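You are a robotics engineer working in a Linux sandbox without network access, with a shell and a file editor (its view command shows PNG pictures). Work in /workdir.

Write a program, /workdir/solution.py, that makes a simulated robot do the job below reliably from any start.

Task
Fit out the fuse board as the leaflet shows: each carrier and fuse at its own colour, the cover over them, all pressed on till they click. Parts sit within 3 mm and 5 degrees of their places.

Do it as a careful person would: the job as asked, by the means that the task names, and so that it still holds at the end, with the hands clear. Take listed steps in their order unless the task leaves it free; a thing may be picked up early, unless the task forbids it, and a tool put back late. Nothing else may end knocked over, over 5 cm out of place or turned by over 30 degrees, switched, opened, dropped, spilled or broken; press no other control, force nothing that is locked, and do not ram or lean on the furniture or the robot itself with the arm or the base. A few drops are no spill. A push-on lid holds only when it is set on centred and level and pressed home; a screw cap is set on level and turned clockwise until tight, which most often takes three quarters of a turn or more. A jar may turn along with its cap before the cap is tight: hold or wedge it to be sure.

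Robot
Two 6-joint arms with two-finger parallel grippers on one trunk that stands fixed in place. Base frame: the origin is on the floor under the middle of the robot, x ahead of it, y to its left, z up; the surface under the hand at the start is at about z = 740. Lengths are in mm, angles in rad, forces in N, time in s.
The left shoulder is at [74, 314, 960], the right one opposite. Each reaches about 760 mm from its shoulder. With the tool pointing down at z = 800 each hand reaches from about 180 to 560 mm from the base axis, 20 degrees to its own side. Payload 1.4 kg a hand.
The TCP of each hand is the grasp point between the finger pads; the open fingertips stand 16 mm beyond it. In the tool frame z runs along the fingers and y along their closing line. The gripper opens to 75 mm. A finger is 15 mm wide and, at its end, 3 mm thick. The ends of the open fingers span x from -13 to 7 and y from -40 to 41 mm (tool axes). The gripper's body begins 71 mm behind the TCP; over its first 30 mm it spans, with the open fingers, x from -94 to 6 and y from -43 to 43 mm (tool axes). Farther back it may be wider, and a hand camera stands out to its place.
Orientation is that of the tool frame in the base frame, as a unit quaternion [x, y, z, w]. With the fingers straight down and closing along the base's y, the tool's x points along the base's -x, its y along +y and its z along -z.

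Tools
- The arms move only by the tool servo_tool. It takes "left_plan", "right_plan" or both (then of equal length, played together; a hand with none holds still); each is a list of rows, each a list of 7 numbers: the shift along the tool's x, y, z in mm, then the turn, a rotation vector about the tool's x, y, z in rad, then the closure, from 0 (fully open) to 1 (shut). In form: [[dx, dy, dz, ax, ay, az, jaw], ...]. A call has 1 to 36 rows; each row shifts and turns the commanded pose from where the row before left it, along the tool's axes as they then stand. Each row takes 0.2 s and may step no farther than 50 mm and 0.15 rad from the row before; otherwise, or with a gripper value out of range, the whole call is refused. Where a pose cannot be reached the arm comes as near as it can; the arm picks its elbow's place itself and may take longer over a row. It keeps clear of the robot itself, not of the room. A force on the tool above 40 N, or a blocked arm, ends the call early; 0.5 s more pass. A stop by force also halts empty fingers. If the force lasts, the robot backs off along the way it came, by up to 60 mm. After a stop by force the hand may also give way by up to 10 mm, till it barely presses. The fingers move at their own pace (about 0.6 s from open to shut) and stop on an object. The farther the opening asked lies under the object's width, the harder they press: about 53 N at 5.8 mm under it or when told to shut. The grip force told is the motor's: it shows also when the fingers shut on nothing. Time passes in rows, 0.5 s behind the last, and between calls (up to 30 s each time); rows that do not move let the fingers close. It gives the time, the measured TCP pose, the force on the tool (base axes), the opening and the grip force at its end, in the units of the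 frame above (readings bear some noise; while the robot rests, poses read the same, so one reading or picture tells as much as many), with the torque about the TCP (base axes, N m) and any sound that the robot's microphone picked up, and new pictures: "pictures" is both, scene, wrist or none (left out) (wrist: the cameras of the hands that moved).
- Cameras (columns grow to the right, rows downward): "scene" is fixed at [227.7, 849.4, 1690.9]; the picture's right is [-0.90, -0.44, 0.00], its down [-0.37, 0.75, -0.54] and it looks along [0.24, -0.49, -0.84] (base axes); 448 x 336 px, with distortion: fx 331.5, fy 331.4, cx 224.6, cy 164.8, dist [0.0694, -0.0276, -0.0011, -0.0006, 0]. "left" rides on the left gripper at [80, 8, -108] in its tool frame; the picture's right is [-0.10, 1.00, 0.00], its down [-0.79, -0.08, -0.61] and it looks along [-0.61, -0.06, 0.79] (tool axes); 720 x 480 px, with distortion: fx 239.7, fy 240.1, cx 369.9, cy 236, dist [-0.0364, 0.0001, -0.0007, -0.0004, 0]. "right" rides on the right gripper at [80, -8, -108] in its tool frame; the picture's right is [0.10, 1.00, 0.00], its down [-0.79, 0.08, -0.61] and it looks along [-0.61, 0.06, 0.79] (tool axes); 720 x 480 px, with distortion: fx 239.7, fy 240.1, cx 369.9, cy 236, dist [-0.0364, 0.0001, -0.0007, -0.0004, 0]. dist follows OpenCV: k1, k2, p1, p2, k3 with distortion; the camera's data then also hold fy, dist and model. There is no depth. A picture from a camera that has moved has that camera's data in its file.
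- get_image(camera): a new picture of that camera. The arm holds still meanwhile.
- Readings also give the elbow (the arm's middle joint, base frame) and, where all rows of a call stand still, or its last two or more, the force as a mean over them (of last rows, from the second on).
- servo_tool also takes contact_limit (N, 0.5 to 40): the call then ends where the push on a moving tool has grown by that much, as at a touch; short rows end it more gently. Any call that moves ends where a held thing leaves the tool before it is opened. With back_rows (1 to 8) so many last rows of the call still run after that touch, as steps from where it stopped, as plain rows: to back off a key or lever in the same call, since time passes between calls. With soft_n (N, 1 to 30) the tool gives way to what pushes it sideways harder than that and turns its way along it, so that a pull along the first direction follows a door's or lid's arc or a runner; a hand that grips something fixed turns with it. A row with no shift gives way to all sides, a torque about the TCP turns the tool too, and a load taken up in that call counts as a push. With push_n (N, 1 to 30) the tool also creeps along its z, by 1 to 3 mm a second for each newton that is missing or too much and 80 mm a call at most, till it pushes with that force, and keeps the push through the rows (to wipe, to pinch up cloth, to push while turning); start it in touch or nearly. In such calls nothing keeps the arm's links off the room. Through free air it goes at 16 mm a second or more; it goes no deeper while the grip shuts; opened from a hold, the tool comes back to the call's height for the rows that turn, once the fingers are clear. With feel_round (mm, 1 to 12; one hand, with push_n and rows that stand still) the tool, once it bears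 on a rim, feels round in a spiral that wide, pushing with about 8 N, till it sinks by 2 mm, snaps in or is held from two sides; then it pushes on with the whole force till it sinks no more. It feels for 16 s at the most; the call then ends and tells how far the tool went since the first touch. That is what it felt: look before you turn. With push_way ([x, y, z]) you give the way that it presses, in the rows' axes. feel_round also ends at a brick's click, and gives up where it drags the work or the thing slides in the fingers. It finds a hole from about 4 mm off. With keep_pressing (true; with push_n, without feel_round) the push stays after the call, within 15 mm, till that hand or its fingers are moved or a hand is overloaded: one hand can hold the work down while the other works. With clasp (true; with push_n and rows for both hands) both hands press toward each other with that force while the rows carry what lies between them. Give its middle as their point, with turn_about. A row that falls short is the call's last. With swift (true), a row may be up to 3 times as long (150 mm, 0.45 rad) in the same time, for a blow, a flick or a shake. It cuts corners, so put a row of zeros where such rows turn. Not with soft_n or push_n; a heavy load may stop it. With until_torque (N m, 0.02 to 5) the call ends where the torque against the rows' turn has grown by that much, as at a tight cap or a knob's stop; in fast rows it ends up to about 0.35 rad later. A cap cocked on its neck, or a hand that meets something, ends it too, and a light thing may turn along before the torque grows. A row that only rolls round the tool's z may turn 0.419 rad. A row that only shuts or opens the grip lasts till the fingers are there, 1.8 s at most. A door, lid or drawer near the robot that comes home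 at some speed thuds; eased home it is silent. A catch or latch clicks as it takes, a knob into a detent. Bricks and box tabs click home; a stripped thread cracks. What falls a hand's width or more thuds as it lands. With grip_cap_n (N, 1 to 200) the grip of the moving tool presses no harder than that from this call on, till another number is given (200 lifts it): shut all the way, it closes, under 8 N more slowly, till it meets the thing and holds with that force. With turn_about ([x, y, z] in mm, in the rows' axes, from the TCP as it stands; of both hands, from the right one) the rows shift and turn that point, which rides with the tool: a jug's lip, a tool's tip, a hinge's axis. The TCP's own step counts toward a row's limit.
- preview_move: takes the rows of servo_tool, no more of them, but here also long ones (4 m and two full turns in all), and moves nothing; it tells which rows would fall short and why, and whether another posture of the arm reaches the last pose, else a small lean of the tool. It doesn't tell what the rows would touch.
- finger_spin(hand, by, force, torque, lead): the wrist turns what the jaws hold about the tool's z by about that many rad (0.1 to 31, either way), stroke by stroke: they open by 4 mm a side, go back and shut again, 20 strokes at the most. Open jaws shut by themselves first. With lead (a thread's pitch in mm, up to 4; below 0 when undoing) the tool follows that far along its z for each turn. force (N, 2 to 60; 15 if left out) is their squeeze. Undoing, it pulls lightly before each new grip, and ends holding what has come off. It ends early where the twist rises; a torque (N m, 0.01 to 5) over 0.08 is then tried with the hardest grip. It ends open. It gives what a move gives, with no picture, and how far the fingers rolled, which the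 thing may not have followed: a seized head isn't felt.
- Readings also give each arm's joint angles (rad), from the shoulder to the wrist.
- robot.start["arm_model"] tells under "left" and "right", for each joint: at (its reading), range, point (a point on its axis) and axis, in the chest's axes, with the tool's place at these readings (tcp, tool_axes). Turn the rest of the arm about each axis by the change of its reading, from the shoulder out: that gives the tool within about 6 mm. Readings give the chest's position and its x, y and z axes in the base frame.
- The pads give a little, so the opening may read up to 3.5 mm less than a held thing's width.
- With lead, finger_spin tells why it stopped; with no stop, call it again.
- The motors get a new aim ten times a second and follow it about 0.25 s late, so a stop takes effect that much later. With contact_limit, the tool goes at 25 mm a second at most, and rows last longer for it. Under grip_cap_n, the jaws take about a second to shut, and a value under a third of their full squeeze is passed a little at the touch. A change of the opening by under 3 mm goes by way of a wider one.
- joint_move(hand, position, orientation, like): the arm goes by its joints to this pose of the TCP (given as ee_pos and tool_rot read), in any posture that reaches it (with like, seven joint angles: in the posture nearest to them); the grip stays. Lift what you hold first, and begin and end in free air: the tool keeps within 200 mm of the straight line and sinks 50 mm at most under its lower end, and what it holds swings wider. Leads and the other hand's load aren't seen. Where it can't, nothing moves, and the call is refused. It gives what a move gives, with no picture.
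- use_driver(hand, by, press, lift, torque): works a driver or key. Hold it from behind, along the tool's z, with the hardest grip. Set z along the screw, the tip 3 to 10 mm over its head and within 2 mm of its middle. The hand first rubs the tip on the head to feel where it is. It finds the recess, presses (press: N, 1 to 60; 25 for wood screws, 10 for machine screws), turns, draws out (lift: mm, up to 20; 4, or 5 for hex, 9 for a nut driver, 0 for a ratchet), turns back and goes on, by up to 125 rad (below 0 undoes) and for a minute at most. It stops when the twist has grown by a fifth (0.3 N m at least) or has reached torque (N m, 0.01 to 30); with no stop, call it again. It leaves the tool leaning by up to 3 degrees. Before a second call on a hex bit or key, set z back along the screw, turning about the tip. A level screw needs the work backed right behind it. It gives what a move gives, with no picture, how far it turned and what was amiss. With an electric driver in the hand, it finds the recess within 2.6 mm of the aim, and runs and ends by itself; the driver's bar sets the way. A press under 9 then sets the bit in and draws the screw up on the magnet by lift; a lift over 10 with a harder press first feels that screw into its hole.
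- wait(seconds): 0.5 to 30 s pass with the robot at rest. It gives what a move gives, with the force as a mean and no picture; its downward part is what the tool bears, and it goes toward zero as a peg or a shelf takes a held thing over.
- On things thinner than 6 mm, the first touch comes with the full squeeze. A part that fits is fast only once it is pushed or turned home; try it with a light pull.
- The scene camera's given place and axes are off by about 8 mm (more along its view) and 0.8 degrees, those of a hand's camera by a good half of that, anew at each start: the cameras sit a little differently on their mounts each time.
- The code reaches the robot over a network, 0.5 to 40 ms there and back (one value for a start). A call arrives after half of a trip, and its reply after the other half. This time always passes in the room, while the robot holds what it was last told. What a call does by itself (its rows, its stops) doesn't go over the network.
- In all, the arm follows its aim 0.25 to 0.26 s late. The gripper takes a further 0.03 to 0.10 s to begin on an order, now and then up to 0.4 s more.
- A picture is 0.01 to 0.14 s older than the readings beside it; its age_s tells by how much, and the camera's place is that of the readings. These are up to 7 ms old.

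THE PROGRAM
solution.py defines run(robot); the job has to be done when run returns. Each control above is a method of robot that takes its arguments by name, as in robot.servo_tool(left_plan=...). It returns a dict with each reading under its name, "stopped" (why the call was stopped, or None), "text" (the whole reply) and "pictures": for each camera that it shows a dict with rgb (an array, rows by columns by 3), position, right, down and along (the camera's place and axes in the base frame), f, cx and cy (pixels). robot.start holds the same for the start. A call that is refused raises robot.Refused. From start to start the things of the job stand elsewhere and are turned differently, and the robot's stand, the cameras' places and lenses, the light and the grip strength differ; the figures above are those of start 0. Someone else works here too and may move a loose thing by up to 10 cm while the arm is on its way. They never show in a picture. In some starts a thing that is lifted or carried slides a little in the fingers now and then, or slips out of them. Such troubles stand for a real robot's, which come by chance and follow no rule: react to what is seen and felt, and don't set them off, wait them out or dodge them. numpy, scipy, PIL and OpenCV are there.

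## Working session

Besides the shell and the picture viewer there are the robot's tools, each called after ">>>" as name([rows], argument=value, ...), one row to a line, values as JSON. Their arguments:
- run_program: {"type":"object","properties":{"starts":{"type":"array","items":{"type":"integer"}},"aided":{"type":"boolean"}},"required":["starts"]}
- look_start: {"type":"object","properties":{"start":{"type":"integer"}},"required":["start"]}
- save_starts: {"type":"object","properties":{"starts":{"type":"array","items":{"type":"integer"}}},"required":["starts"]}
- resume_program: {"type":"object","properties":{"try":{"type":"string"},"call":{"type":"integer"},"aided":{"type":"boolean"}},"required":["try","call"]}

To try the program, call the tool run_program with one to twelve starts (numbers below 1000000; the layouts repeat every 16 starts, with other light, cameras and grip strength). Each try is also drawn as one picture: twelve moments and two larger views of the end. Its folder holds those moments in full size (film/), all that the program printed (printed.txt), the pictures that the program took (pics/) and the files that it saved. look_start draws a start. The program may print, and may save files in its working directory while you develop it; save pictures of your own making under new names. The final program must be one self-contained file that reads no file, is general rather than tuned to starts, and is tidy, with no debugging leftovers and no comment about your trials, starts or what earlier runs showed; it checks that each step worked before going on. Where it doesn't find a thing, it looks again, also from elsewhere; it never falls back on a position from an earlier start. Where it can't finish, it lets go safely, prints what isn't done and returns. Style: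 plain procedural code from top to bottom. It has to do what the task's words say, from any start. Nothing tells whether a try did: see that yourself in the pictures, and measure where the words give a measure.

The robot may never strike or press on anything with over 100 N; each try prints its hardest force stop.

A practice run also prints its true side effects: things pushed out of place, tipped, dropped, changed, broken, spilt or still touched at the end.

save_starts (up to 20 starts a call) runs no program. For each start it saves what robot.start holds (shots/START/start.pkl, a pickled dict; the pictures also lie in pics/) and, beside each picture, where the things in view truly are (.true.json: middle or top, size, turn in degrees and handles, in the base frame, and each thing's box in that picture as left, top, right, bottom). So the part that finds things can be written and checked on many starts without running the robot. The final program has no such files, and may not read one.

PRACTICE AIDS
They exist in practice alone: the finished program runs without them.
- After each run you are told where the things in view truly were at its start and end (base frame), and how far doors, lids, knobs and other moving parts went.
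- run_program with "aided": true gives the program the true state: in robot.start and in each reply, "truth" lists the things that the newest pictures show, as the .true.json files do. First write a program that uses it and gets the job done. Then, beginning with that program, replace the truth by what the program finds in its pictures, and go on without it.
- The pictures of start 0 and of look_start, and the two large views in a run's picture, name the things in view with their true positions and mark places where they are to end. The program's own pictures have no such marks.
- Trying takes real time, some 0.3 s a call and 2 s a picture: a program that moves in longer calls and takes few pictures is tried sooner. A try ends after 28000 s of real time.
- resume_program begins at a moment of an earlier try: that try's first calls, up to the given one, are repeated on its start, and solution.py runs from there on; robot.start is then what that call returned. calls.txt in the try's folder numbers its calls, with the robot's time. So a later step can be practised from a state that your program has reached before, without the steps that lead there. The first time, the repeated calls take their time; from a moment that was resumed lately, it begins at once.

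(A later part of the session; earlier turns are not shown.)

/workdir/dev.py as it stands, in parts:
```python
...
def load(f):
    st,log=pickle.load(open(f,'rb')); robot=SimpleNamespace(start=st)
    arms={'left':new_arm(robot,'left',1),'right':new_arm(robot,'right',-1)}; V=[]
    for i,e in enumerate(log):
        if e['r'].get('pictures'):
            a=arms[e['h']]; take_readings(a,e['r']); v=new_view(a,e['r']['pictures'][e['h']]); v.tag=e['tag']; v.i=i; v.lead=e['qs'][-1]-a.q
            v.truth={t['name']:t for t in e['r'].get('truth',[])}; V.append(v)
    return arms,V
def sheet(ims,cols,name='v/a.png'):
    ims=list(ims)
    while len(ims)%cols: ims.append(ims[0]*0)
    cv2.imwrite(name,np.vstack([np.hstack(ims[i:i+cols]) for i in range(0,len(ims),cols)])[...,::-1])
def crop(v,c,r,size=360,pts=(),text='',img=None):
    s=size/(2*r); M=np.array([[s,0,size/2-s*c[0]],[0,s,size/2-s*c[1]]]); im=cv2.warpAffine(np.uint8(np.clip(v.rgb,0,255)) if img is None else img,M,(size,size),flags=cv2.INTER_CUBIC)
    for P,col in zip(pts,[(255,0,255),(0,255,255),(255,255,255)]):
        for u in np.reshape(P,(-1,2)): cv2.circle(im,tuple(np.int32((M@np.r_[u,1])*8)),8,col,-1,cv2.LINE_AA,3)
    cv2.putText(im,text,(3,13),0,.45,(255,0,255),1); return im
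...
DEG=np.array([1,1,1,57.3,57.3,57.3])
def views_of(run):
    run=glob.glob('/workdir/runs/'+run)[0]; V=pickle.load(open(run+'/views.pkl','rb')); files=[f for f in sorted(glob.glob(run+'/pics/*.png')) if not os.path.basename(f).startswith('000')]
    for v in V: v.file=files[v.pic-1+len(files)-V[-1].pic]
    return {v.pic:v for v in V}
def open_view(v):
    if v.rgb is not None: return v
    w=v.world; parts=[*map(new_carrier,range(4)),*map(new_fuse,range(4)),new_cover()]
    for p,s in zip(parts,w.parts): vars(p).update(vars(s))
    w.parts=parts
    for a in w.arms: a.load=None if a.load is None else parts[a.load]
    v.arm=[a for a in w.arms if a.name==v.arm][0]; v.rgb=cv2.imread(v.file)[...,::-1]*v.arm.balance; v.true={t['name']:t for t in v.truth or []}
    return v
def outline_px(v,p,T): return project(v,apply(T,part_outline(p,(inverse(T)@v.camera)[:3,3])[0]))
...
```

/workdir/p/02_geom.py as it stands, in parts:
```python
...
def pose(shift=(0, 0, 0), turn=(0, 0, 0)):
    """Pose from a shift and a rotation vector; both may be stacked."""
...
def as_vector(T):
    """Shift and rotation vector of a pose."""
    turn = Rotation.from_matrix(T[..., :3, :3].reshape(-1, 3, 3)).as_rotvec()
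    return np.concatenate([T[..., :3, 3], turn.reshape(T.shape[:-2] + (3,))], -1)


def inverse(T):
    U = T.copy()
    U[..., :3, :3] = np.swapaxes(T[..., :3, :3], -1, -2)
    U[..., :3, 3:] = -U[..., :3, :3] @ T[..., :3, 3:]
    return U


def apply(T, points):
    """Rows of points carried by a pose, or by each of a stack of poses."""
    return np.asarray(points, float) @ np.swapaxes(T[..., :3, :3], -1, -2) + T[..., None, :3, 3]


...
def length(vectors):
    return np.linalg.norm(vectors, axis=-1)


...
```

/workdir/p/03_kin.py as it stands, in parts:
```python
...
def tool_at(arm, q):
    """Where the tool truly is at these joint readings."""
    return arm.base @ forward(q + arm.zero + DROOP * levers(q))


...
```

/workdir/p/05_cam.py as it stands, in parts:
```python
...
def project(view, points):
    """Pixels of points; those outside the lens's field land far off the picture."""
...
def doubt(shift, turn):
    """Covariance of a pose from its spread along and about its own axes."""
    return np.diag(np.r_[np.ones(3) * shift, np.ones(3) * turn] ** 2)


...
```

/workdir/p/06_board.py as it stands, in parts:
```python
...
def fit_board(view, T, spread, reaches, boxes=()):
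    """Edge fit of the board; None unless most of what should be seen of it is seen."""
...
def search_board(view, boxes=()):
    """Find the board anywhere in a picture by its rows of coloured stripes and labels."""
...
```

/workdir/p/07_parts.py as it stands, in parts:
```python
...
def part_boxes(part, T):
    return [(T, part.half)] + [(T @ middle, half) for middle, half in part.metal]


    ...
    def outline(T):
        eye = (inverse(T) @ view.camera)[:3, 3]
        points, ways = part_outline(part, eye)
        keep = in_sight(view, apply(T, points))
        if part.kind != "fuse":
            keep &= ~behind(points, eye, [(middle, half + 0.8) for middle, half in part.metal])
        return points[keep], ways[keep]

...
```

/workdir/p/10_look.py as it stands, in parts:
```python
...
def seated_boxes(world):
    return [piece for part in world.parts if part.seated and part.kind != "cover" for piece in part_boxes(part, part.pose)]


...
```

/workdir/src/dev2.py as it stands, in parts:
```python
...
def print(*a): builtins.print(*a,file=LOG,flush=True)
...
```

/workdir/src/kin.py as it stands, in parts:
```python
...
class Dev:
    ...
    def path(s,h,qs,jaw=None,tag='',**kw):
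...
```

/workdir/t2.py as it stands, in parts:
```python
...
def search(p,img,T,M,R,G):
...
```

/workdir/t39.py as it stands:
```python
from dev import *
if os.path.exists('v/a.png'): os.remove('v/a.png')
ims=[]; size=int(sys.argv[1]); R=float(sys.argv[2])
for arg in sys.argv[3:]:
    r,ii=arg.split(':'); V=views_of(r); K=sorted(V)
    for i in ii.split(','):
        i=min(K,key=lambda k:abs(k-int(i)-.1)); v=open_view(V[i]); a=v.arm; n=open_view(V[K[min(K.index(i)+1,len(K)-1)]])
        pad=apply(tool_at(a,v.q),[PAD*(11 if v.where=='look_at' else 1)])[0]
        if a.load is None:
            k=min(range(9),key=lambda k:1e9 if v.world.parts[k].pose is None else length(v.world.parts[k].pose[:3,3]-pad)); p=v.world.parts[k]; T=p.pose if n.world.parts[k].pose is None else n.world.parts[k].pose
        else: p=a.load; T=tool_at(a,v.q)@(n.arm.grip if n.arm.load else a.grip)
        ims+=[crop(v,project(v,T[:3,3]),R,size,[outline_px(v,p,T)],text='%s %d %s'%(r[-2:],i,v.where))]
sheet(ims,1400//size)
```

>>> run_program(starts=[96,97,100,102,105,108,110,111], aided=true)

```text
start 96: the program ran to its end; ended at 1110 s after 663 calls; force stops 0; side effects: none; picture: runs/039_start96/film.png
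truly, at the start (base frame, mm): slate fuse board middle [442.0, 283.0, 758.0], turned 15.0 degrees; green fuse carrier middle [414.0, 485.0, 769.0], turned -101.0 degrees; green fuse middle [354.0, -16.0, 757.0], turned -85.0 degrees; yellow fuse carrier middle [340.0, 657.0, 761.0], turned 56.0 degrees; yellow fuse middle [532.0, -21.0, 747.0], turned 67.0 degrees; red fuse carrier middle [451.0, 423.0, 769.0], turned -92.0 degrees; red fuse middle [342.0, 131.0, 747.0], turned -51.0 degrees; blue fuse carrier middle [496.0, 540.0, 769.0], turned -96.0 degrees; blue fuse middle [359.0, -64.0, 757.0], turned -85.0 degrees; clear fuse cover middle [604.0, -140.0, 783.0], turned -22.0 degrees; carrier holder middle [454.0, 513.0, 751.0], turned -92.0 degrees; fuse holder middle [357.0, -41.0, 747.0], turned -85.0 degrees
truly, at the end (base frame, mm): slate fuse board middle [442.0, 283.0, 758.0], turned 15.0 degrees; green fuse carrier middle [361.0, 271.0, 784.0], turned -165.0 degrees; green fuse middle [355.0, -16.0, 757.0], turned -85.0 degrees; yellow fuse carrier middle [413.0, 285.0, 784.0], turned 15.0 degrees; yellow fuse middle [532.0, -21.0, 747.0], turned 67.0 degrees; red fuse carrier middle [466.0, 299.0, 784.0], turned -165.0 degrees; red fuse middle [466.0, 298.0, 804.0], turned -165.0 degrees; blue fuse carrier middle [518.0, 314.0, 784.0], turned -165.0 degrees; blue fuse middle [518.0, 313.0, 804.0], turned 15.0 degrees; clear fuse cover middle [604.0, -140.0, 783.0], turned -22.0 degrees; fuse holder middle [357.0, -41.0, 747.0], turned -85.0 degrees; carrier holder middle [454.0, 512.0, 751.0], turned -92.0 degrees
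blue fuse: it did not click home; looking again
yellow fuse: it is no longer where it was; looking again

start 97: the program ran to its end; ended at 1302 s after 685 calls; force stops 0; side effects: none; picture: runs/039_start97/film.png
truly, at the start (base frame, mm): slate fuse board middle [511.0, 257.0, 758.0], turned 26.0 degrees; green fuse carrier middle [481.0, 576.0, 769.0], turned -77.0 degrees; green fuse middle [347.0, 30.0, 747.0], turned -86.0 degrees; yellow fuse carrier middle [634.0, 566.0, 761.0], turned -117.0 degrees; yellow fuse middle [407.0, -112.0, 747.0], turned 95.0 degrees; red fuse carrier middle [562.0, 439.0, 761.0], turned 80.0 degrees; red fuse middle [368.0, 81.0, 747.0], turned 51.0 degrees; blue fuse carrier middle [468.0, 634.0, 769.0], turned -77.0 degrees; blue fuse middle [472.0, 1.0, 757.0], turned -95.0 degrees; clear fuse cover middle [618.0, 14.0, 783.0], turned -79.0 degrees; carrier holder middle [474.0, 605.0, 751.0], turned -77.0 degrees
truly, at the end (base frame, mm): slate fuse board middle [511.0, 257.0, 758.0], turned 26.0 degrees; green fuse carrier middle [434.0, 230.0, 784.0], turned -154.0 degrees; green fuse middle [434.0, 230.0, 804.0], turned -154.0 degrees; yellow fuse carrier middle [482.0, 254.0, 784.0], turned -154.0 degrees; yellow fuse middle [482.0, 253.0, 804.0], turned 26.0 degrees; red fuse carrier middle [530.0, 278.0, 784.0], turned 26.0 degrees; red fuse middle [531.0, 277.0, 804.0], turned 26.0 degrees; blue fuse carrier middle [579.0, 302.0, 784.0], turned -154.0 degrees; blue fuse middle [579.0, 301.0, 804.0], turned -154.0 degrees; clear fuse cover middle [479.0, 393.0, 783.0], turned 29.0 degrees
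yellow carrier: the board is no longer where it was; looking again
yellow fuse: it did not click home; looking again
cover: the board is no longer where it was; looking again

start 100: the program ran to its end; ended at 1457 s after 676 calls; force stops 0; side effects: none; picture: runs/039_start100/film.png
truly, at the start (base frame, mm): slate fuse board middle [505.0, 171.0, 758.0], turned -2.0 degrees; green fuse carrier middle [598.0, 352.0, 769.0], turned -105.0 degrees; green fuse middle [370.0, -125.0, 747.0], turned 125.0 degrees; yellow fuse carrier middle [400.0, 480.0, 761.0], turned 126.0 degrees; yellow fuse middle [503.0, -183.0, 757.0], turned -76.0 degrees; red fuse carrier middle [436.0, 293.0, 761.0], turned 42.0 degrees; red fuse middle [347.0, 39.0, 747.0], turned 14.0 degrees; blue fuse carrier middle [614.0, 410.0, 769.0], turned -105.0 degrees; blue fuse middle [492.0, -137.0, 757.0], turned -76.0 degrees; clear fuse cover middle [640.0, -73.0, 783.0], turned -93.0 degrees; fuse holder middle [486.0, -114.0, 747.0], turned -76.0 degrees; carrier holder middle [606.0, 381.0, 751.0], turned -105.0 degrees
truly, at the end (base frame, mm): slate fuse board middle [505.0, 171.0, 758.0], turned -2.0 degrees; green fuse carrier middle [424.0, 184.0, 784.0], turned 178.0 degrees; green fuse middle [424.0, 183.0, 804.0], turned 177.0 degrees; yellow fuse carrier middle [478.0, 182.0, 784.0], turned -2.0 degrees; yellow fuse middle [478.0, 181.0, 804.0], turned 178.0 degrees; red fuse carrier middle [532.0, 180.0, 784.0], turned -2.0 degrees; red fuse middle [532.0, 181.0, 804.0], turned 178.0 degrees; blue fuse carrier middle [586.0, 177.0, 784.0], turned 178.0 degrees; blue fuse middle [586.0, 176.0, 804.0], turned 178.0 degrees; clear fuse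 cover middle [447.0, 496.0, 783.0], turned -91.0 degrees; fuse holder middle [486.0, -112.0, 747.0], turned -76.0 degrees
blue carrier: it sits askew between the fingers; looking again
cover: the board is no longer where it was; looking again
cover: the board is no longer where it was; looking again
cover: the board is no longer where it was; looking again
cover: the board is no longer where it was; looking again

start 102: the program ran to its end; ended at 1359 s after 770 calls; force stops 0; side effects: none; picture: runs/039_start102/film.png
truly, at the start (base frame, mm): slate fuse board middle [560.0, 96.0, 758.0], turned 88.0 degrees; green fuse carrier middle [394.0, 404.0, 769.0], turned -113.0 degrees; green fuse middle [426.0, -107.0, 757.0], turned -86.0 degrees; yellow fuse carrier middle [432.0, 607.0, 761.0], turned 142.0 degrees; yellow fuse middle [490.0, -281.0, 747.0], turned 61.0 degrees; red fuse carrier middle [370.0, 349.0, 769.0], turned -113.0 degrees; red fuse middle [325.0, -1.0, 747.0], turned -31.0 degrees; blue fuse carrier middle [417.0, 459.0, 769.0], turned -113.0 degrees; blue fuse middle [346.0, -240.0, 747.0], turned 166.0 degrees; clear fuse cover middle [653.0, -175.0, 783.0], turned 33.0 degrees; carrier holder middle [405.0, 432.0, 751.0], turned -113.0 degrees; fuse holder middle [428.0, -132.0, 747.0], turned -86.0 degrees
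truly, at the end (base frame, mm): slate fuse board middle [560.0, 96.0, 758.0], turned 88.0 degrees; green fuse carrier middle [547.0, 15.0, 784.0], turned -92.0 degrees; green fuse middle [546.0, 15.0, 804.0], turned -92.0 degrees; yellow fuse carrier middle [549.0, 69.0, 784.0], turned 88.0 degrees; yellow fuse middle [549.0, 69.0, 804.0], turned -92.0 degrees; red fuse carrier middle [551.0, 123.0, 784.0], turned -92.0 degrees; red fuse middle [416.0, 50.0, 747.0], turned 0.0 degrees; blue fuse carrier middle [553.0, 177.0, 784.0], turned -92.0 degrees; blue fuse middle [346.0, -240.0, 747.0], turned 166.0 degrees; clear fuse cover middle [653.0, -175.0, 783.0], turned 33.0 degrees; carrier holder middle [405.0, 432.0, 751.0], turned -113.0 degrees; fuse holder middle [428.0, -133.0, 747.0], turned -86.0 degrees
yellow carrier: it sits askew between the fingers; looking again
green fuse: the board is no longer where it was; looking again
red fuse: it did not click home; looking again

start 105: the program ran to its end; ended at 1210 s after 671 calls; force stops 0; side effects: none; picture: runs/039_start105/film.png
truly, at the start (base frame, mm): slate fuse board middle [391.0, 194.0, 758.0], turned 46.0 degrees; green fuse carrier middle [493.0, 464.0, 769.0], turned -107.0 degrees; green fuse middle [258.0, -54.0, 747.0], turned -79.0 degrees; yellow fuse carrier middle [445.0, 599.0, 753.0], turned -176.0 degrees; yellow fuse middle [268.0, -223.0, 747.0], turned 98.0 degrees; red fuse carrier middle [476.0, 406.0, 769.0], turned -107.0 degrees; red fuse middle [240.0, 2.0, 747.0], turned 175.0 degrees; blue fuse carrier middle [510.0, 521.0, 769.0], turned -107.0 degrees; blue fuse middle [267.0, -157.0, 747.0], turned -149.0 degrees; clear fuse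 cover middle [467.0, -133.0, 783.0], turned -90.0 degrees; fuse holder middle [365.0, -80.0, 747.0], turned -90.0 degrees; carrier holder middle [502.0, 492.0, 751.0], turned -107.0 degrees
truly, at the end (base frame, mm): slate fuse board middle [391.0, 194.0, 758.0], turned 46.0 degrees; green fuse carrier middle [328.0, 143.0, 784.0], turned -134.0 degrees; green fuse middle [258.0, -54.0, 747.0], turned -79.0 degrees; yellow fuse carrier middle [365.0, 182.0, 784.0], turned -134.0 degrees; yellow fuse middle [268.0, -223.0, 747.0], turned 98.0 degrees; red fuse carrier middle [403.0, 220.0, 784.0], turned -134.0 degrees; red fuse middle [404.0, 220.0, 804.0], turned -134.0 degrees; blue fuse carrier middle [440.0, 259.0, 784.0], turned -134.0 degrees; blue fuse middle [441.0, 259.0, 804.0], turned -134.0 degrees; clear fuse cover middle [467.0, -133.0, 783.0], turned -90.0 degrees; carrier holder middle [502.0, 492.0, 751.0], turned -107.0 degrees; fuse holder middle [365.0, -80.0, 747.0], turned -90.0 degrees; leaflet middle [728.0, 101.0, 873.0], turned -109.0 degrees
yellow carrier: it did not click home; looking again
yellow carrier: it sits askew between the fingers; looking again

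start 108: the program ran to its end; ended at 1414 s after 660 calls; force stops 0; side effects: none; picture: runs/039_start108/film.png
truly, at the start (base frame, mm): slate fuse board middle [519.0, 161.0, 758.0], turned 91.0 degrees; green fuse carrier middle [467.0, 395.0, 769.0], turned -94.0 degrees; green fuse middle [457.0, -141.0, 757.0], turned -101.0 degrees; yellow fuse carrier middle [492.0, 616.0, 761.0], turned 78.0 degrees; yellow fuse middle [353.0, -215.0, 747.0], turned -115.0 degrees; red fuse carrier middle [462.0, 336.0, 769.0], turned -94.0 degrees; red fuse middle [332.0, 46.0, 747.0], turned 73.0 degrees; blue fuse carrier middle [471.0, 455.0, 769.0], turned -94.0 degrees; blue fuse middle [448.0, -188.0, 757.0], turned -101.0 degrees; clear fuse cover middle [628.0, -102.0, 783.0], turned 76.0 degrees; fuse holder middle [453.0, -165.0, 747.0], turned -101.0 degrees; carrier holder middle [469.0, 425.0, 751.0], turned -94.0 degrees
truly, at the end (base frame, mm): slate fuse board middle [519.0, 161.0, 758.0], turned 91.0 degrees; green fuse carrier middle [511.0, 80.0, 785.0], turned 91.0 degrees; green fuse middle [373.0, -21.0, 747.0], turned -59.0 degrees; yellow fuse carrier middle [510.0, 134.0, 784.0], turned 91.0 degrees; yellow fuse middle [353.0, -215.0, 747.0], turned -115.0 degrees; red fuse carrier middle [509.0, 188.0, 784.0], turned -89.0 degrees; red fuse middle [332.0, 46.0, 747.0], turned 73.0 degrees; blue fuse carrier middle [508.0, 242.0, 784.0], turned -89.0 degrees; blue fuse middle [448.0, -188.0, 757.0], turned -101.0 degrees; clear fuse cover middle [628.0, -102.0, 783.0], turned 76.0 degrees; fuse holder middle [452.0, -165.0, 747.0], turned -101.0 degrees; carrier holder middle [469.0, 425.0, 751.0], turned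 -94.0 degrees
green carrier: it did not click home; looking again
green carrier: it is no longer where it was; looking again
green fuse: it is no longer where it was; looking again
green fuse: it is no longer where it was; looking again

start 110: the program ran to its end; ended at 1293 s after 718 calls; force stops 0; side effects: none; picture: runs/039_start110/film.png
truly, at the start (base frame, mm): slate fuse board middle [497.0, 134.0, 758.0], turned 106.0 degrees; green fuse carrier middle [568.0, 426.0, 769.0], turned -85.0 degrees; green fuse middle [427.0, -110.0, 757.0], turned -81.0 degrees; yellow fuse carrier middle [505.0, 625.0, 761.0], turned 64.0 degrees; yellow fuse middle [516.0, -341.0, 747.0], turned 151.0 degrees; red fuse carrier middle [573.0, 366.0, 769.0], turned -85.0 degrees; red fuse middle [420.0, -62.0, 757.0], turned -81.0 degrees; blue fuse carrier middle [343.0, 476.0, 761.0], turned -124.0 degrees; blue fuse middle [305.0, -112.0, 747.0], turned -76.0 degrees; clear fuse cover middle [574.0, -157.0, 783.0], turned -71.0 degrees; fuse holder middle [431.0, -134.0, 747.0], turned -81.0 degrees; carrier holder middle [566.0, 456.0, 751.0], turned -85.0 degrees
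truly, at the end (base frame, mm): slate fuse board middle [498.0, 134.0, 758.0], turned 106.0 degrees; green fuse carrier middle [511.0, 53.0, 784.0], turned -74.0 degrees; green fuse middle [369.0, 11.0, 747.0], turned -60.0 degrees; yellow fuse carrier middle [495.0, 105.0, 784.0], turned 106.0 degrees; yellow fuse middle [516.0, -341.0, 747.0], turned 151.0 degrees; red fuse carrier middle [481.0, 157.0, 784.0], turned -74.0 degrees; red fuse middle [420.0, -62.0, 757.0], turned -81.0 degrees; blue fuse carrier middle [465.0, 209.0, 784.0], turned -74.0 degrees; blue fuse middle [305.0, -112.0, 747.0], turned -76.0 degrees; clear fuse cover middle [574.0, -157.0, 783.0], turned -71.0 degrees; fuse holder middle [432.0, -133.0, 747.0], turned -81.0 degrees
green carrier: it did not click home; looking again
green fuse: the board is no longer where it was; looking again
green fuse: it did not click home; looking again

start 111: the program ran to its end; ended at 1339 s after 601 calls; force stops 0; side effects: fb cover is still touched; picture: runs/039_start111/film.png
truly, at the start (base frame, mm): slate fuse board middle [434.0, 273.0, 758.0], turned -170.0 degrees; green fuse carrier middle [410.0, 490.0, 769.0], turned -84.0 degrees; green fuse middle [302.0, -38.0, 757.0], turned -67.0 degrees; yellow fuse carrier middle [509.0, 601.0, 761.0], turned -4.0 degrees; yellow fuse middle [339.0, -126.0, 757.0], turned -67.0 degrees; red fuse carrier middle [512.0, 431.0, 761.0], turned 159.0 degrees; red fuse middle [478.0, 105.0, 747.0], turned -54.0 degrees; blue fuse carrier middle [404.0, 549.0, 769.0], turned -84.0 degrees; blue fuse middle [321.0, -82.0, 757.0], turned -67.0 degrees; clear fuse cover middle [628.0, -35.0, 783.0], turned 134.0 degrees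; fuse holder middle [312.0, -61.0, 747.0], turned -67.0 degrees; carrier holder middle [407.0, 520.0, 751.0], turned -84.0 degrees; leaflet middle [702.0, 330.0, 873.0], turned -93.0 degrees
truly, at the end (base frame, mm): slate fuse board middle [434.0, 273.0, 758.0], turned -170.0 degrees; green fuse carrier middle [515.0, 277.0, 784.0], turned -170.0 degrees; green fuse middle [515.0, 276.0, 804.0], turned -170.0 degrees; yellow fuse carrier middle [462.0, 267.0, 784.0], turned -170.0 degrees; yellow fuse middle [462.0, 268.0, 804.0], turned 10.0 degrees; red fuse carrier middle [409.0, 258.0, 784.0], turned 10.0 degrees; red fuse middle [409.0, 258.0, 804.0], turned -170.0 degrees; blue fuse carrier middle [355.0, 250.0, 784.0], turned -170.0 degrees; blue fuse middle [355.0, 250.0, 804.0], turned -170.0 degrees; clear fuse cover middle [436.0, 261.0, 871.0], turned -170.0 degrees; leaflet middle [702.0, 330.0, 873.0], turned -93.0 degrees; carrier holder middle [407.0, 520.0, 751.0], turned -84.0 degrees; fuse holder middle [312.0, -62.0, 747.0], turned -67.0 degrees
green fuse: the board is no longer where it was; looking again
cover: the board is no longer where it was; looking again
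cover: the board is no longer where it was; looking again
cover: the board is no longer where it was; looking again
cover: the board is no longer where it was; looking again
cover: the board is no longer where it was; looking again
```

```bash
cd /workdir && cat > brief.py <<'E'
import sys,re,glob
for d in sys.argv[1:]:
  for f in sorted(glob.glob('runs/%s/dev.txt'%d)):
    out='--- '+f.split('/')[1]; true=''
    for l in open(f):
        w=l.split()
        if len(w)<2: continue
        if w[1]=='==':
            m=re.search(r'(left|right) lean (\S+) width (\S+) x (\S+) cost (\S+)',l)
            out+='\n%s %s %s%s w%s%s%s%s:'%(w[0],w[2][0]+w[3][:2] if w[2]!='cover' else 'cover',m[1][0].upper(),m[2],m[3],'' if 'seat roll' in l else ' PINCH' if 'PINCH' in l else ' relay',' TUMB'*('TUMB' in l),' T'+re.search(r'tilt (\S+)',l)[1] if int(re.search(r'tilt (\S+)',l)[1])>8 else '')
        elif w[1]=='off':
            m=re.search(r'true \[(.*?)\]',l); true=m[1].split() if m else ''
        elif w[1]=='landed':
            v=re.search(r'\[(.*?)\]',l)[1].split(); out+=' L%s'%v[2]+('(%s)'%','.join(true) if true else '')
        elif w[1] in('push','press'): out+=' '+('p' if w[1]=='push' else 'P')
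        elif w[1]=='>>': out+=' <'+(' '.join(w[3:]).replace('stopped in row','').split(';')[0][-28:])+'>'
        elif w[1]=='!!': out+=' !!%s %s'%(w[0],re.search(r'(it|the|a|no) .*? \[',l)[0][:-2].replace(' is no longer where it was',' lost')[:24])
        elif w[1]=='SLIDE' and '[0. 0.]' not in l: out+=' S'+re.search(r'\[(.*?)\]',l)[1].split()[0]
        elif w[1]=='SWING': out+=' SW'
        elif w[1]=='grip' and float(w[3])<.55: out+=' g'+w[3]
        elif w[1] in('end','ADRIFT','short') or 'Error' in l: out+=' '+' '.join(w[1:] if w[1]!='short' else w[1:2])[:80]
    print(out)
E
python3 brief.py '039*'
```

```text
--- 039_start100
39/18 bca L42 w68: g0.00 !!52/21 it sits askew between th
85/30 bca L24 w68: L-0.4(-0.3,-2.3,14.3) L-8.3(0.7,-0.3,5.3) p <snap> P
151/51 rca L6 w26: L-8.(-0.4,-0.3,5.3) <snap> p
187/65 yca L6 w26: L-7.8(-0.6,0.6,6.3) p <snap> P
230/80 gca L18 w26: L-5.5(-0.7,-0.4,9.3) p <snap> P
273/93 bfu R18 w14 relay:
298/101 bfu L6 w14: L-0.(1.7,-0.2,6.) <snap> p
334/114 rfu L0 w14: L-0.1(1.4,0.4,6.) <snap> p
372/127 yfu R18 w14 relay:
397/135 yfu L6 w14: L-0.3(0.4,-0.3,6.) p <snap> P
434/148 gfu R6 w14 relay:
456/155 gfu L6 w14: L-0.4(0.3,-0.4,6.) <snap> p
494/170 cover L60 w28: !!523/178 the board lost
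552/187 cover L12 w28: !!565/192 the board lost
594/202 cover L12 w28: !!609/207 the board lost
638/217 cover L12 w28: !!652/224 the board lost end real 1716 cpu 131
--- 039_start102
39/18 gca L30 w26: L1.6(1.3,-0.3,14.3) L-7.1(-0.7,-0.4,5.3) <snap> p
88/37 yca L24 w26: g0.34 !!97/40 it sits askew between th
131/50 yca L24 w26: g0.52 L3.3(5.4,-0.2,14.3) L-7.7(-0.6,-0.4,5.3) <snap> p
183/70 rca L18 w26: L1.7(1.6,-0.3,14.3) L-8.1(-0.4,-0.3,5.3) <snap> p
226/86 bca L18 w26: L2.4(2.7,-1.2,14.3) L-8.3(-0.3,-0.3,6.3) p <snap> P
273/103 gfu L30 w14: g0.50 !!291/110 the board lost
320/121 gfu L24 w14: g0.40 L1.2(1.3,-0.3,6.) L-0.1(-1.7,-0.4,6.) <snap> p
372/141 yfu R18 w14 relay: g0.40
395/147 yfu L18 w14: L0.7(2.4,-0.3,6.) L-0.1(0.5,-1.3,6.) <snap> p
434/162 rfu L18 w14: L0.9(1.6,-0.3,6.) p P L-0.1(0.6,-0.3,6.) p P S0.5 p <t hand): the arm was blocked> P L-2.3(1.6,-0.3,4.) L-0.3(1.6,-0.3,4.) p P S0. p <t hand): the arm was blocked> P L-0.7(1.6,-0.3,4.) L0.3(1.6,-0.3,5.) L-0.8(2.6,-0.2,4.) p P L-1.4(6.6,-1.1,3.) L2.5(2.6,-0.2,5.) !!746/235 it did not click home end real 1858 cpu 110
--- 039_start105
38/17 bca L18 w26: L-5.9(-0.4,1.2,9.3) p <snap> P
80/30 rca L12 w26: L-7.5(-0.6,0.8,6.3) <snap> p
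115/44 yca L-42 w68 T90: S12.5 L-7.2(5.1,1.,14.3) p P L-7.6(5.1,1.,14.3) p P L-7.5(5.2,2.4,14.3) p P L-7.7(5.1,-0.4,14.3) p P L-7.4(5.2,2.4,14.3) p P L-7.5(5.1,-1.8,14.3) p P L-7.5(4.4,1.8,14.3) p P L-7.5(5.2,3.9,14.3) p P L-7.2(5.1,-3.2,14.3) p P !!401/124 it did not click home
435/133 yca L-42 w68 T90: S12.5 g0.00 !!448/138 it sits askew between th
479/147 yca L6 w26: L-7.8(-0.1,1.,6.3) p <snap> P
519/163 gca L12 w26: S3. L-7.4(-0.4,0.6,7.3) p <snap> P
554/175 bfu L12 w14: L0.5(3.1,0.4,5.) L0.2(2.4,-0.3,6.) p P S0. p P L-0.8(1.7,0.5,6.) L0.2(1.,-0.2,6.) <snap> p
633/206 rfu L12 w14: L1.1(2.9,-0.,5.) L0.3(1.5,0.,6.) <snap> p end real 1589 cpu 94
--- 039_start108
42/21 gca L18 w26: L-6.2(-7.9,0.3,14.3) p P L-6.3(-7.9,1.3,14.3) p P L-6.4(-5.9,1.3,14.3) p P L-6.2(-8.9,0.3,14.3) p P L-6.4(-4.9,0.2,14.3) p P L-6.3(-9.9,0.3,14.3) p P L-6.3(-7.9,1.3,14.3) p P L-6.5(-4.9,1.2,14.3) p P L-6.3(-10.9,0.3,14.3) p P !!209/83 it did not click home
242/93 gca L18 w26: !!245/94 it lost
271/105 gca L-42 w68 relay T90: g0.50
299/112 gca L84 w68 relay T90:
330/122 gca L54 w68 relay T91:
358/129 gca L-42 w68 relay T90: g0.54
392/136 gca L54 w68 relay T90:
418/143 gca L18 w26: L-8.1(0.1,-0.8,6.3) <snap> p
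464/158 yca L24 w26: g0.52 L2.5(4.,-0.9,14.3) L-8.(0.,-0.8,6.3) <snap> p
506/174 rca L12 w26: L-7.(-0.,-0.8,6.3) <snap> p
543/186 bca L12 w26: L-6.(-0.1,-0.8,6.3) <snap> p
585/198 gfu L36 w14: !!591/200 it lost
614/209 gfu L36 w14: !!620/211 it lost
644/220 gfu R0 w14 PINCH: end real 1668 cpu 169
--- 039_start110
40/19 gca L24 w26: L-7.2(-8.3,0.8,14.3) p P L-7.3(-9.3,1.1,14.3) p P L-7.4(-7.1,1.5,14.3) p P L-7.3(-10.2,1.3,14.3) p P L-7.4(-7.1,1.5,14.3) p P L-7.3(-9.9,2.3,14.3) p P L-7.4(-8.,1.8,14.3) p P L-7.3(-5.1,0.9,14.3) p P L-7.3(-11.2,1.6,14.3) p P !!223/82 it did not click home
252/91 gca L18 w26: L-8.1(0.6,-0.7,5.3) <snap> p
291/108 yca L18 w26: L-9.1(-0.4,-0.3,5.3) p P <snap> p
335/123 rca L18 w26: L-8.1(-0.5,-0.2,6.3) <snap> p
367/134 bca L12 w26: L-7.5(-0.6,-0.1,6.3) p <snap> P
406/148 gfu L30 w14: !!437/161 the board lost
464/170 gfu L18 w14: L-0.2(1.9,-0.,6.) p P L0.3(1.9,-0.,6.) p P L-0.2(1.9,-0.,6.) p P p <t hand): the arm was blocked> P L-2.(1.9,-0.,4.) L-0.9(6.,-0.2,3.) L2.7(2.8,-0.3,6.) L0.1(1.9,-0.,6.) p P g0.36 p <t hand): the arm was blocked> P L-3.6(5.,0.1,3.) p P g0.42 p <t hand): the arm was blocked> P L-0.8(-2.3,0.1,6.) !!695/237 it did not click home end real 1824 cpu 118
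--- 039_start111
39/18 gca L6 w26: L2.8(2.9,1.1,14.3) L-5.(0.6,-0.5,9.3) p <snap> P
91/35 yca L18 w26: L-4.8(1.3,-0.5,6.3) p <snap> P
128/49 rca L6 w26: L-5.2(0.9,-0.2,6.3) p <snap> P
165/65 bca L6 w26: L3.5(1.9,1.8,14.3) L-4.7(-0.4,0.2,9.3) p <snap> P
211/81 gfu L-6 w14: !!223/86 the board lost
252/96 gfu L6 w14: g0.52 L0.4(1.6,-0.7,6.) <snap> p
292/110 yfu L-6 w14: L0.1(1.3,-0.5,6.) <snap> p
338/126 rfu L6 w14: L0.8(1.9,-0.4,5.) <snap> p
373/139 bfu L0 w14: L-0.4(0.6,0.,6.) <snap> p
408/153 cover L48 w28: !!435/162 the board lost
462/171 cover L12 w28: !!475/176 the board lost
502/185 cover L12 w28: !!516/190 the board lost
544/200 cover L12 w28: !!560/207 the board lost
588/217 cover L12 w28: !!601/222 the board lost end real 1565 cpu 124
--- 039_start96
39/18 bca L18 w26: L-8.8(-0.8,0.4,6.3) <snap> p
73/33 rca L12 w26: L-7.7(0.3,0.3,6.3) <snap> p
109/45 yca L6 w26: L-9.2(0.3,0.5,6.3) <snap> p
145/57 gca L6 w26: L-4.7(0.4,0.6,9.3) p <snap> P
186/70 bfu L12 w14: L-0.7(1.2,-0.1,6.) p P S-0.5 p P L-0.7(1.2,-0.1,6.) p P S0. p P L-0.9(2.1,-0.3,6.) p P p P L-2.6(2.1,-0.3,3.) p P L0.7(2.1,-0.3,4.) L0.3(2.1,-0.3,4.) L0.2(3.1,-0.6,4.) p P L-2.2(9.1,-1.2,2.) S0.5 L3.4(0.2,0.2,6.) !!513/150 it did not click home
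543/161 bfu L-6 w14: L-0.2(0.8,-0.4,5.) <snap> p
576/174 rfu L12 w14: L0.6(2.2,-0.2,5.) p P S-0.5 p P L0.2(1.2,0.1,6.) <snap> p
637/195 yfu L30 w14: !!641/197 it lost end real 1446 cpu 77
--- 039_start97
41/20 bca L24 w26: L-8.3(-1.1,-0.2,6.3) <snap> p
87/36 rca L18 w26: L-7.5(-1.,-0.7,6.3) p <snap> P
121/48 yca L48 w68: S1.5 L-1.(-0.5,-4.9,14.3) L-1.1(-0.5,-4.9,14.3) !!165/67 the board lost
198/76 yca L-42 w68 relay T90:
228/84 yca L6 w26: L-7.8(-0.5,-0.4,6.3) p <snap> P
264/97 gca L12 w26: L-7.6(0.,-0.,6.3) p <snap> P
301/110 bfu L18 w14: L0.4(1.1,-0.1,6.) <snap> p
333/123 rfu L12 w14: L0.7(2.5,-0.2,6.) L-0.3(0.3,-0.3,6.) <snap> p
377/140 yfu L24 w14: L0.7(1.7,-0.4,6.) L-0.3(0.8,0.1,6.) L0.(2.6,-0.8,6.) p P p P L-0.8(0.4,-0.8,6.) L-2.7(4.9,-0.8,3.) L-0.4(4.9,-0.8,3.) p P L0.4(8.4,-0.3,3.) p P S-1. p P L0.3(9.3,-0.7,4.) p P L1.9(3.1,0.1,6.) !!532/199 it did not click home
560/208 yfu L12 w14: L0.8(1.7,-0.4,6.) L-0.4(0.4,-0.8,6.) <snap> p
605/226 gfu L6 w14: L0.3(1.8,-0.9,6.) p P L-0.2(0.9,-0.5,6.) <snap> p
649/243 cover L42 w28: SW !!662/249 the board lost end real 1740 cpu 95
```

```bash
cd /workdir && cat > t66.py <<'E'
from dev import *
import dev
ims=[]
def spy(*a,**k):
    f=_fe(*a,**k); spy.last=f; spy.outline=a[3]; return f
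_fe=dev.fit_edges; dev.fit_edges=spy
for arg in sys.argv[1:]:
    r,ii=arg.split(':'); V=views_of(r)
    for i in ii.split(','):
        v=open_view(V[int(i)]); w=v.world; a=v.arm
        boxes = seated_boxes(w) + part_boxes(a.load, tool_at(a, v.q) @ a.grip)[a.load.kind == "cover":]
        fit=fit_board(v,w.board,doubt(4,0.012),(10,6,4,3,2),[(T,h+1) for T,h in boxes]); f=spy.last
        print(arg,bool(fit),f.hits,round(f.share,2),as_vector(inverse(w.board)@f.pose)*DEG)
        P=project(v,apply(f.pose,spy.outline(f.pose)[0])); c=(P.max(0)+P.min(0))/2
        ims.append(crop(v,c,max(P.max(0)-P.min(0))/2+15,460,[P,outline_px(v,a.load,tool_at(a,v.q)@a.grip)],text=arg[-8:]))
sheet(ims,3)
E
python3 t66.py 039_start100:178,192 039_start111:176,86 039_start97:67 039_start102:110
```

```text
039_start100:178,192 False 14 0.32 [-2.14 -1.19 -1.56  0.07  0.01 -0.15]
039_start100:178,192 False 81 0.44 [-4.92 -0.79 -0.21  0.23  0.   -0.19]
039_start111:176,86 False 188 0.88 [-0.28 -0.52  0.33  0.2   0.08  0.18]
039_start111:176,86 False 117 0.62 [-0.7  -2.61 -1.62  0.71  0.27  0.46]
039_start97:67 False 154 0.77 [ 2.43  1.34  1.2  -0.21 -0.01  0.2 ]
039_start102:110 False 112 0.78 [ 3.3  -0.56 -0.49  0.4   0.08  0.26]
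```

View /workdir/v/a.png

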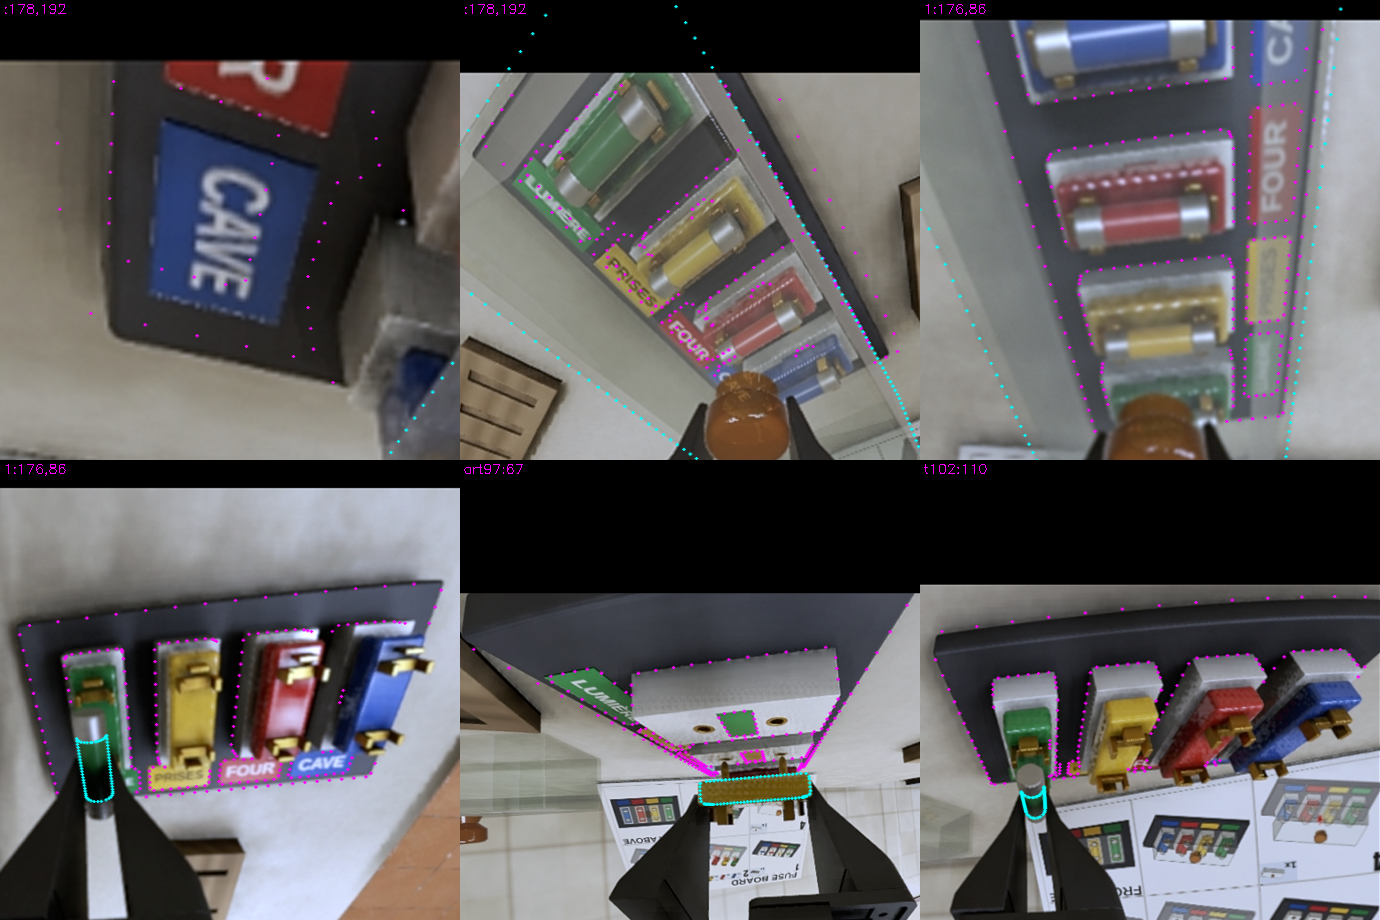

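```bash
cd /workdir && for r in 108 110; do grep -v nudge runs/039_start$r/dev.txt | cut -c1-130 | sed -n 2,11p; done; grep -v nudge runs/039_start105/dev.txt | cut -c1-130 | awk -F/ '$1>=115 && $1<140'; python3 t39.py 350 130 039_start108:22,24,25,26 039_start110:20,22,23,24 039_start105:47,48,49,50
```

```text
42/21 == green carrier [463. 395.  21.] tilt 0 score [0.74, 0.74] left lean 18 width 26 x 0 cost 0.6  seat roll 0 
44/22    track 0.64 [ 5.3 -0.2  0.  -0.   0.  -1.2]
49/23    track 0.56 [ 0.1  2.3  0.  -0.   0.   0.1]
51/24    track 0.55 [ 0.4 -0.4  0.  -0.   0.  -0.3]
56/24 at grasp [-1.3  0.7 -5.6  0.2  0.   0.3] pad [468.6 396.9  30. ] F [-3.3, -1.6, 2.8] gap 44.0   
57/24 shut pad [469.  396.4  29.9] F [-6.6, -2.8, 1.2] gap 24.9   
58/25    grip share 0.71 change [-0.4 -0.2  0.  -0.  -0.   0.1]
62/27   off seat [-1.6 -2.4 34.1  0.6  0.  -0.1] true [-7.  -2.7 40.3] yaw 0 tilt 1 board 244 0.80 [1.1 2.1 0.1]
64/28   off seat [-0.3 -1.2 17.2  0.2  0.1 -0. ] true [-5.9 -1.7 23.3] yaw 0 tilt 0 board 223 0.78 [ 1.2  2.5 -0.2]
67/29   off seat [ 1.6 -0.1 18.3  0.6 -0.4  0.1] true [-3.9  0.2 25.3] yaw 0 tilt 1 board 225 0.76 [0.7 1.9 0.2]
40/19 == green carrier [577.8 425.   21. ] tilt 0 score [0.73, 0.73] left lean 24 width 26 x 0 cost 0.9  seat roll 0 
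42/20    track 0.72 [ 3.3 -0.2  0.  -0.   0.   0. ]
45/21    track 0.71 [ 1.6  0.5  0.  -0.   0.  -0.6]
48/22    track 0.60 [-0.1  1.3  0.  -0.   0.   0.5]
53/22 at grasp [-1.7 -0.4 -6.2  0.1  0.1 -0.3] pad [581.5 426.5  30.8] F [-10.6, -3.2, 1.2] gap 44.0   
54/22 shut pad [581.8 427.   31.1] F [-7.0, -1.1, 0.1] gap 25.4   
55/23    grip share 0.63 change [-0.3 -0.1  0.   0.   0.  -0. ]
60/26   off seat [-1.3  0.2 33.6  0.5  0.3 -0. ] true [-8.3  0.8 41.3] yaw 0 tilt 1 board 243 0.83 [0.5 1.8 0.1]
62/27   off seat [-0.8 -0.1 16.9  0.3  0.2 -0.1] true [-7.6 -0.4 24.3] yaw 0 tilt 1 board 223 0.83 [ 0.6  3.5 -0. ]
69/28   off seat [ 1.3 -0.1 17.5  0.4 -0.4  0.1] true [-5.4 -0.  25.3] yaw 1 tilt 0 board 219 0.81 [0.2 2.2 0.1]
115/44 == yellow carrier [446.2 602.6  13. ] tilt 90 score [0.59, 0.59] left lean -42 width 68 x 0 cost 3.7  seat roll 0 
117/45    track 0.86 [ 0.7  0.  -5.7 -0.   0.5  0.1]
120/47    track 0.74 [-0.1 -1.7 -4.9 -0.1 -0.5 -0.2]
124/48    track 0.81 [-0.7  0.4  0.7 -0.1 -0.4 -0. ]
125/48 at grasp [ 0.2  0.2 -0.5  0.  -0.1  0. ] pad [453.1 603.2  11.9] F [-5.7, -3.9, 1.9] gap 75.0   
126/48 shut pad [453.4 603.1  12.1] F [-3.2, -2.4, 1.8] gap 67.3   
127/49    grip share 0.84 change [-0.   0.  -2.3  0.   0.   0. ]
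129/50    SLIDE [ 12.5 -11.5] 0.11 0.38
132/51    SLIDE [0. 0.] 0.43 0.43
132/51   off seat [-1.1  5.4 35.   1.4  0.1 -0.2] true [ 0.3  6.1 43.3] yaw -1 tilt 8 board 144 0.84 [1.8 3.3 0.5]
134/52    SLIDE [0. 0.] 0.45 0.45
134/52   off seat [-1.8  1.2 17.   1.5  0.6  0.1] true [-1.2  1.9 25.3] yaw 0 tilt 8 board 141 0.87 [2.2 3.  0.5]
```

View /workdir/v/a.png

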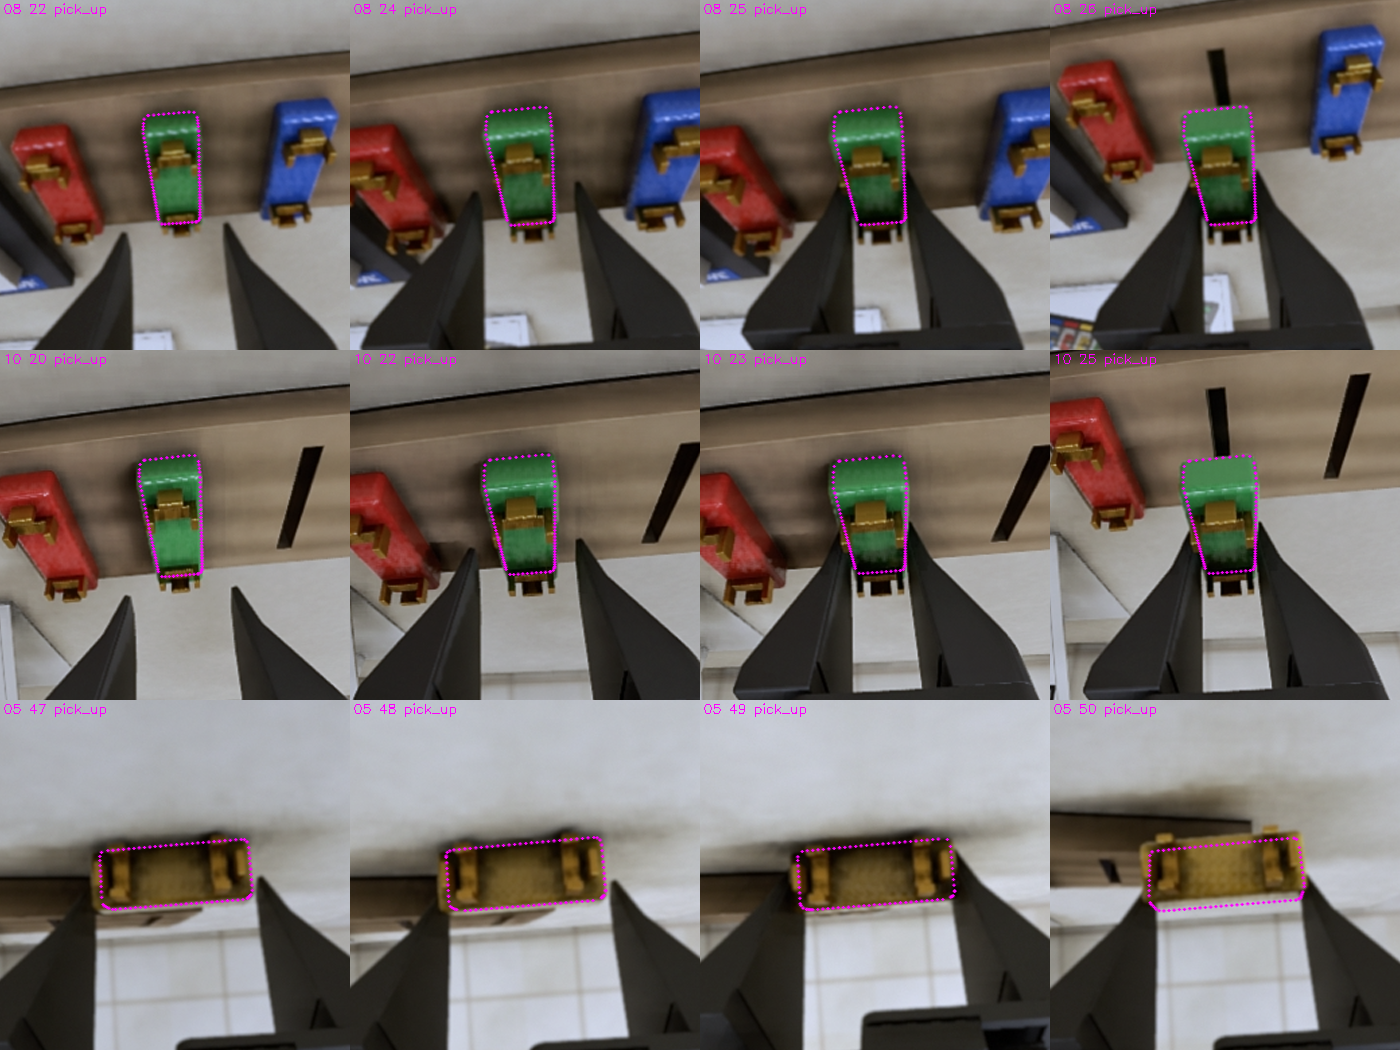

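```bash
cd /workdir && cat > t67.py <<'E'
from dev import *
from multiprocessing import Pool
def job(r):
    V=views_of(r); S=[]
    for i,v in V.items():
        if v.where not in('sight_board','look_at','look_around') or v.world.board is None: continue
        open_view(v); w=v.world; a=v.arm
        if v.where=='sight_board':
            boxes = seated_boxes(w) + part_boxes(a.load, tool_at(a, v.q) @ a.grip)[a.load.kind == "cover":]
            fit=fit_board(v,w.board,doubt(4,0.012),(10,6,4,3,2),[(T,h+1) for T,h in boxes])
        else: fit=search_board(v,seated_boxes(w)) if length(v.camera[:3,3]-w.board[:3,3])<400 else None
        if fit: S.append(SimpleNamespace(i=i,where=v.where,name=a.name,q=v.q,board=inverse(v.camera)@fit.pose,spread=fit.spread,load=a.load and a.load.kind,share=fit.share,off=fit.pose[:3,3]-w.board[:3,3],lead=a.aim-a.q))
        v.rgb=None
    w=V[30].world
    print(r,len(S),[(h.half[0],h.pose[:2,3].round()) for h in w.holders],flush=True)
    for a in w.arms: a.load=None
    w.parts=None
    return w,S
R=[os.path.basename(r) for r in sorted(glob.glob('runs/039*'))]
pickle.dump(dict(zip(R,Pool(2).map(job,R))),open('sight.pkl','wb'))
E
time python3 t67.py
cat > t68.py <<'E'
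import re,glob,numpy as np,sys
rows={}
for f in sorted(glob.glob('runs/%s/dev.txt'%sys.argv[1])):
    for l in open(f):
        w=l.split()
        if len(w)<2: continue
        if w[1]=='==': kind=w[3] if w[2]!='cover' else 'cover'; m=re.search(r'lean (\S+) width (\S+)',l); lean=int(m[1]); kind+=m[2]; first=True
        if w[1]=='off':
            m=re.findall(r'\[(.*?)\]',l); est=np.array(m[0].split(),float); true=np.array(m[1].split(),float)
        if w[1]=='landed' and first: first=False; rows.setdefault(kind,[]).append([lean,*(true-est[:3]),*est[:3],true[2]])
np.set_printoptions(suppress=True,precision=2)
for k,r in rows.items():
    r=np.array(r); r=r[abs(r[:,1])<5]; print(k,len(r),'mean',r.mean(0),'sd',r.std(0))
    if len(r)>5:
        c=r[:,1]+r[:,3]*np.tan(np.radians(34+r[:,0])); print('  along-sight removed',c.mean().round(2),c.std().round(2))
        if k.startswith('fuse'):
            for t in (6.5,6,5.5,5): c=r[:,1]+(t-r[:,6])*np.tan(np.radians(34+r[:,0])); print('   touch',t,c.mean().round(2),c.std().round(2))
E
python3 t68.py '039*'
```

```text
039_start100 72 [(np.float64(100.0), array([ 486., -104.])), (np.float64(115.0), array([599., 388.]))]
039_start102 132 [(np.float64(100.0), array([ 420., -127.])), (np.float64(115.0), array([395., 431.]))]
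039_start105 124 [(np.float64(100.0), array([369., -78.])), (np.float64(115.0), array([506., 497.]))]
039_start108 98 [(np.float64(100.0), array([457., 425.])), (np.float64(115.0), array([ 451., -186.]))]
039_start110 148 [(np.float64(100.0), array([568., 451.])), (np.float64(115.0), array([ 437., -120.]))]
039_start111 64 [(np.float64(100.0), array([304., -62.])), (np.float64(115.0), array([394., 518.]))]
039_start96 112 [(np.float64(100.0), array([363., -42.])), (np.float64(115.0), array([464., 508.]))]
carrier68 3 mean [10.   -0.13 -1.57  3.17  1.57 -0.5  11.13 14.3 ] sd [38.05  0.59  2.08  3.07  2.01  0.42  3.07  0.  ]
carrier26 31 mean [14.13  0.32 -0.07 -0.58  0.18  0.06  8.91  8.33] sd [6.56 1.25 0.55 1.32 0.58 0.54 4.28 3.36]
  along-sight removed -0.38 0.78
fuse14 22 mean [ 9.82  1.38 -0.44 -1.04  0.23  0.2   6.81  5.77] sd [8.2  0.67 0.34 0.75 0.4  0.21 0.53 0.42]
  along-sight removed 0.28 0.7
   touch 6.5 0.98 0.69
   touch 6 0.49 0.76
   touch 5.5 -0.01 0.85
   touch 5 -0.51 0.96multiprocessing.pool.RemoteTraceback: 
"""
Traceback (most recent call last):
  File "/workdir/t67.py", line 14, in job
    w=V[30].world
      ~^^^^
KeyError: 30
"""

The above exception was the direct cause of the following exception:

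Traceback (most recent call last):
  File "/workdir/t67.py", line 20, in <module>
    pickle.dump(dict(zip(R,Pool(2).map(job,R))),open('sight.pkl','wb'))
                           ~~~~~~~~~~~^^^^^^^
KeyError: 30

real	1m1.048s
user	1m47.352s
sys	0m2.284s
```

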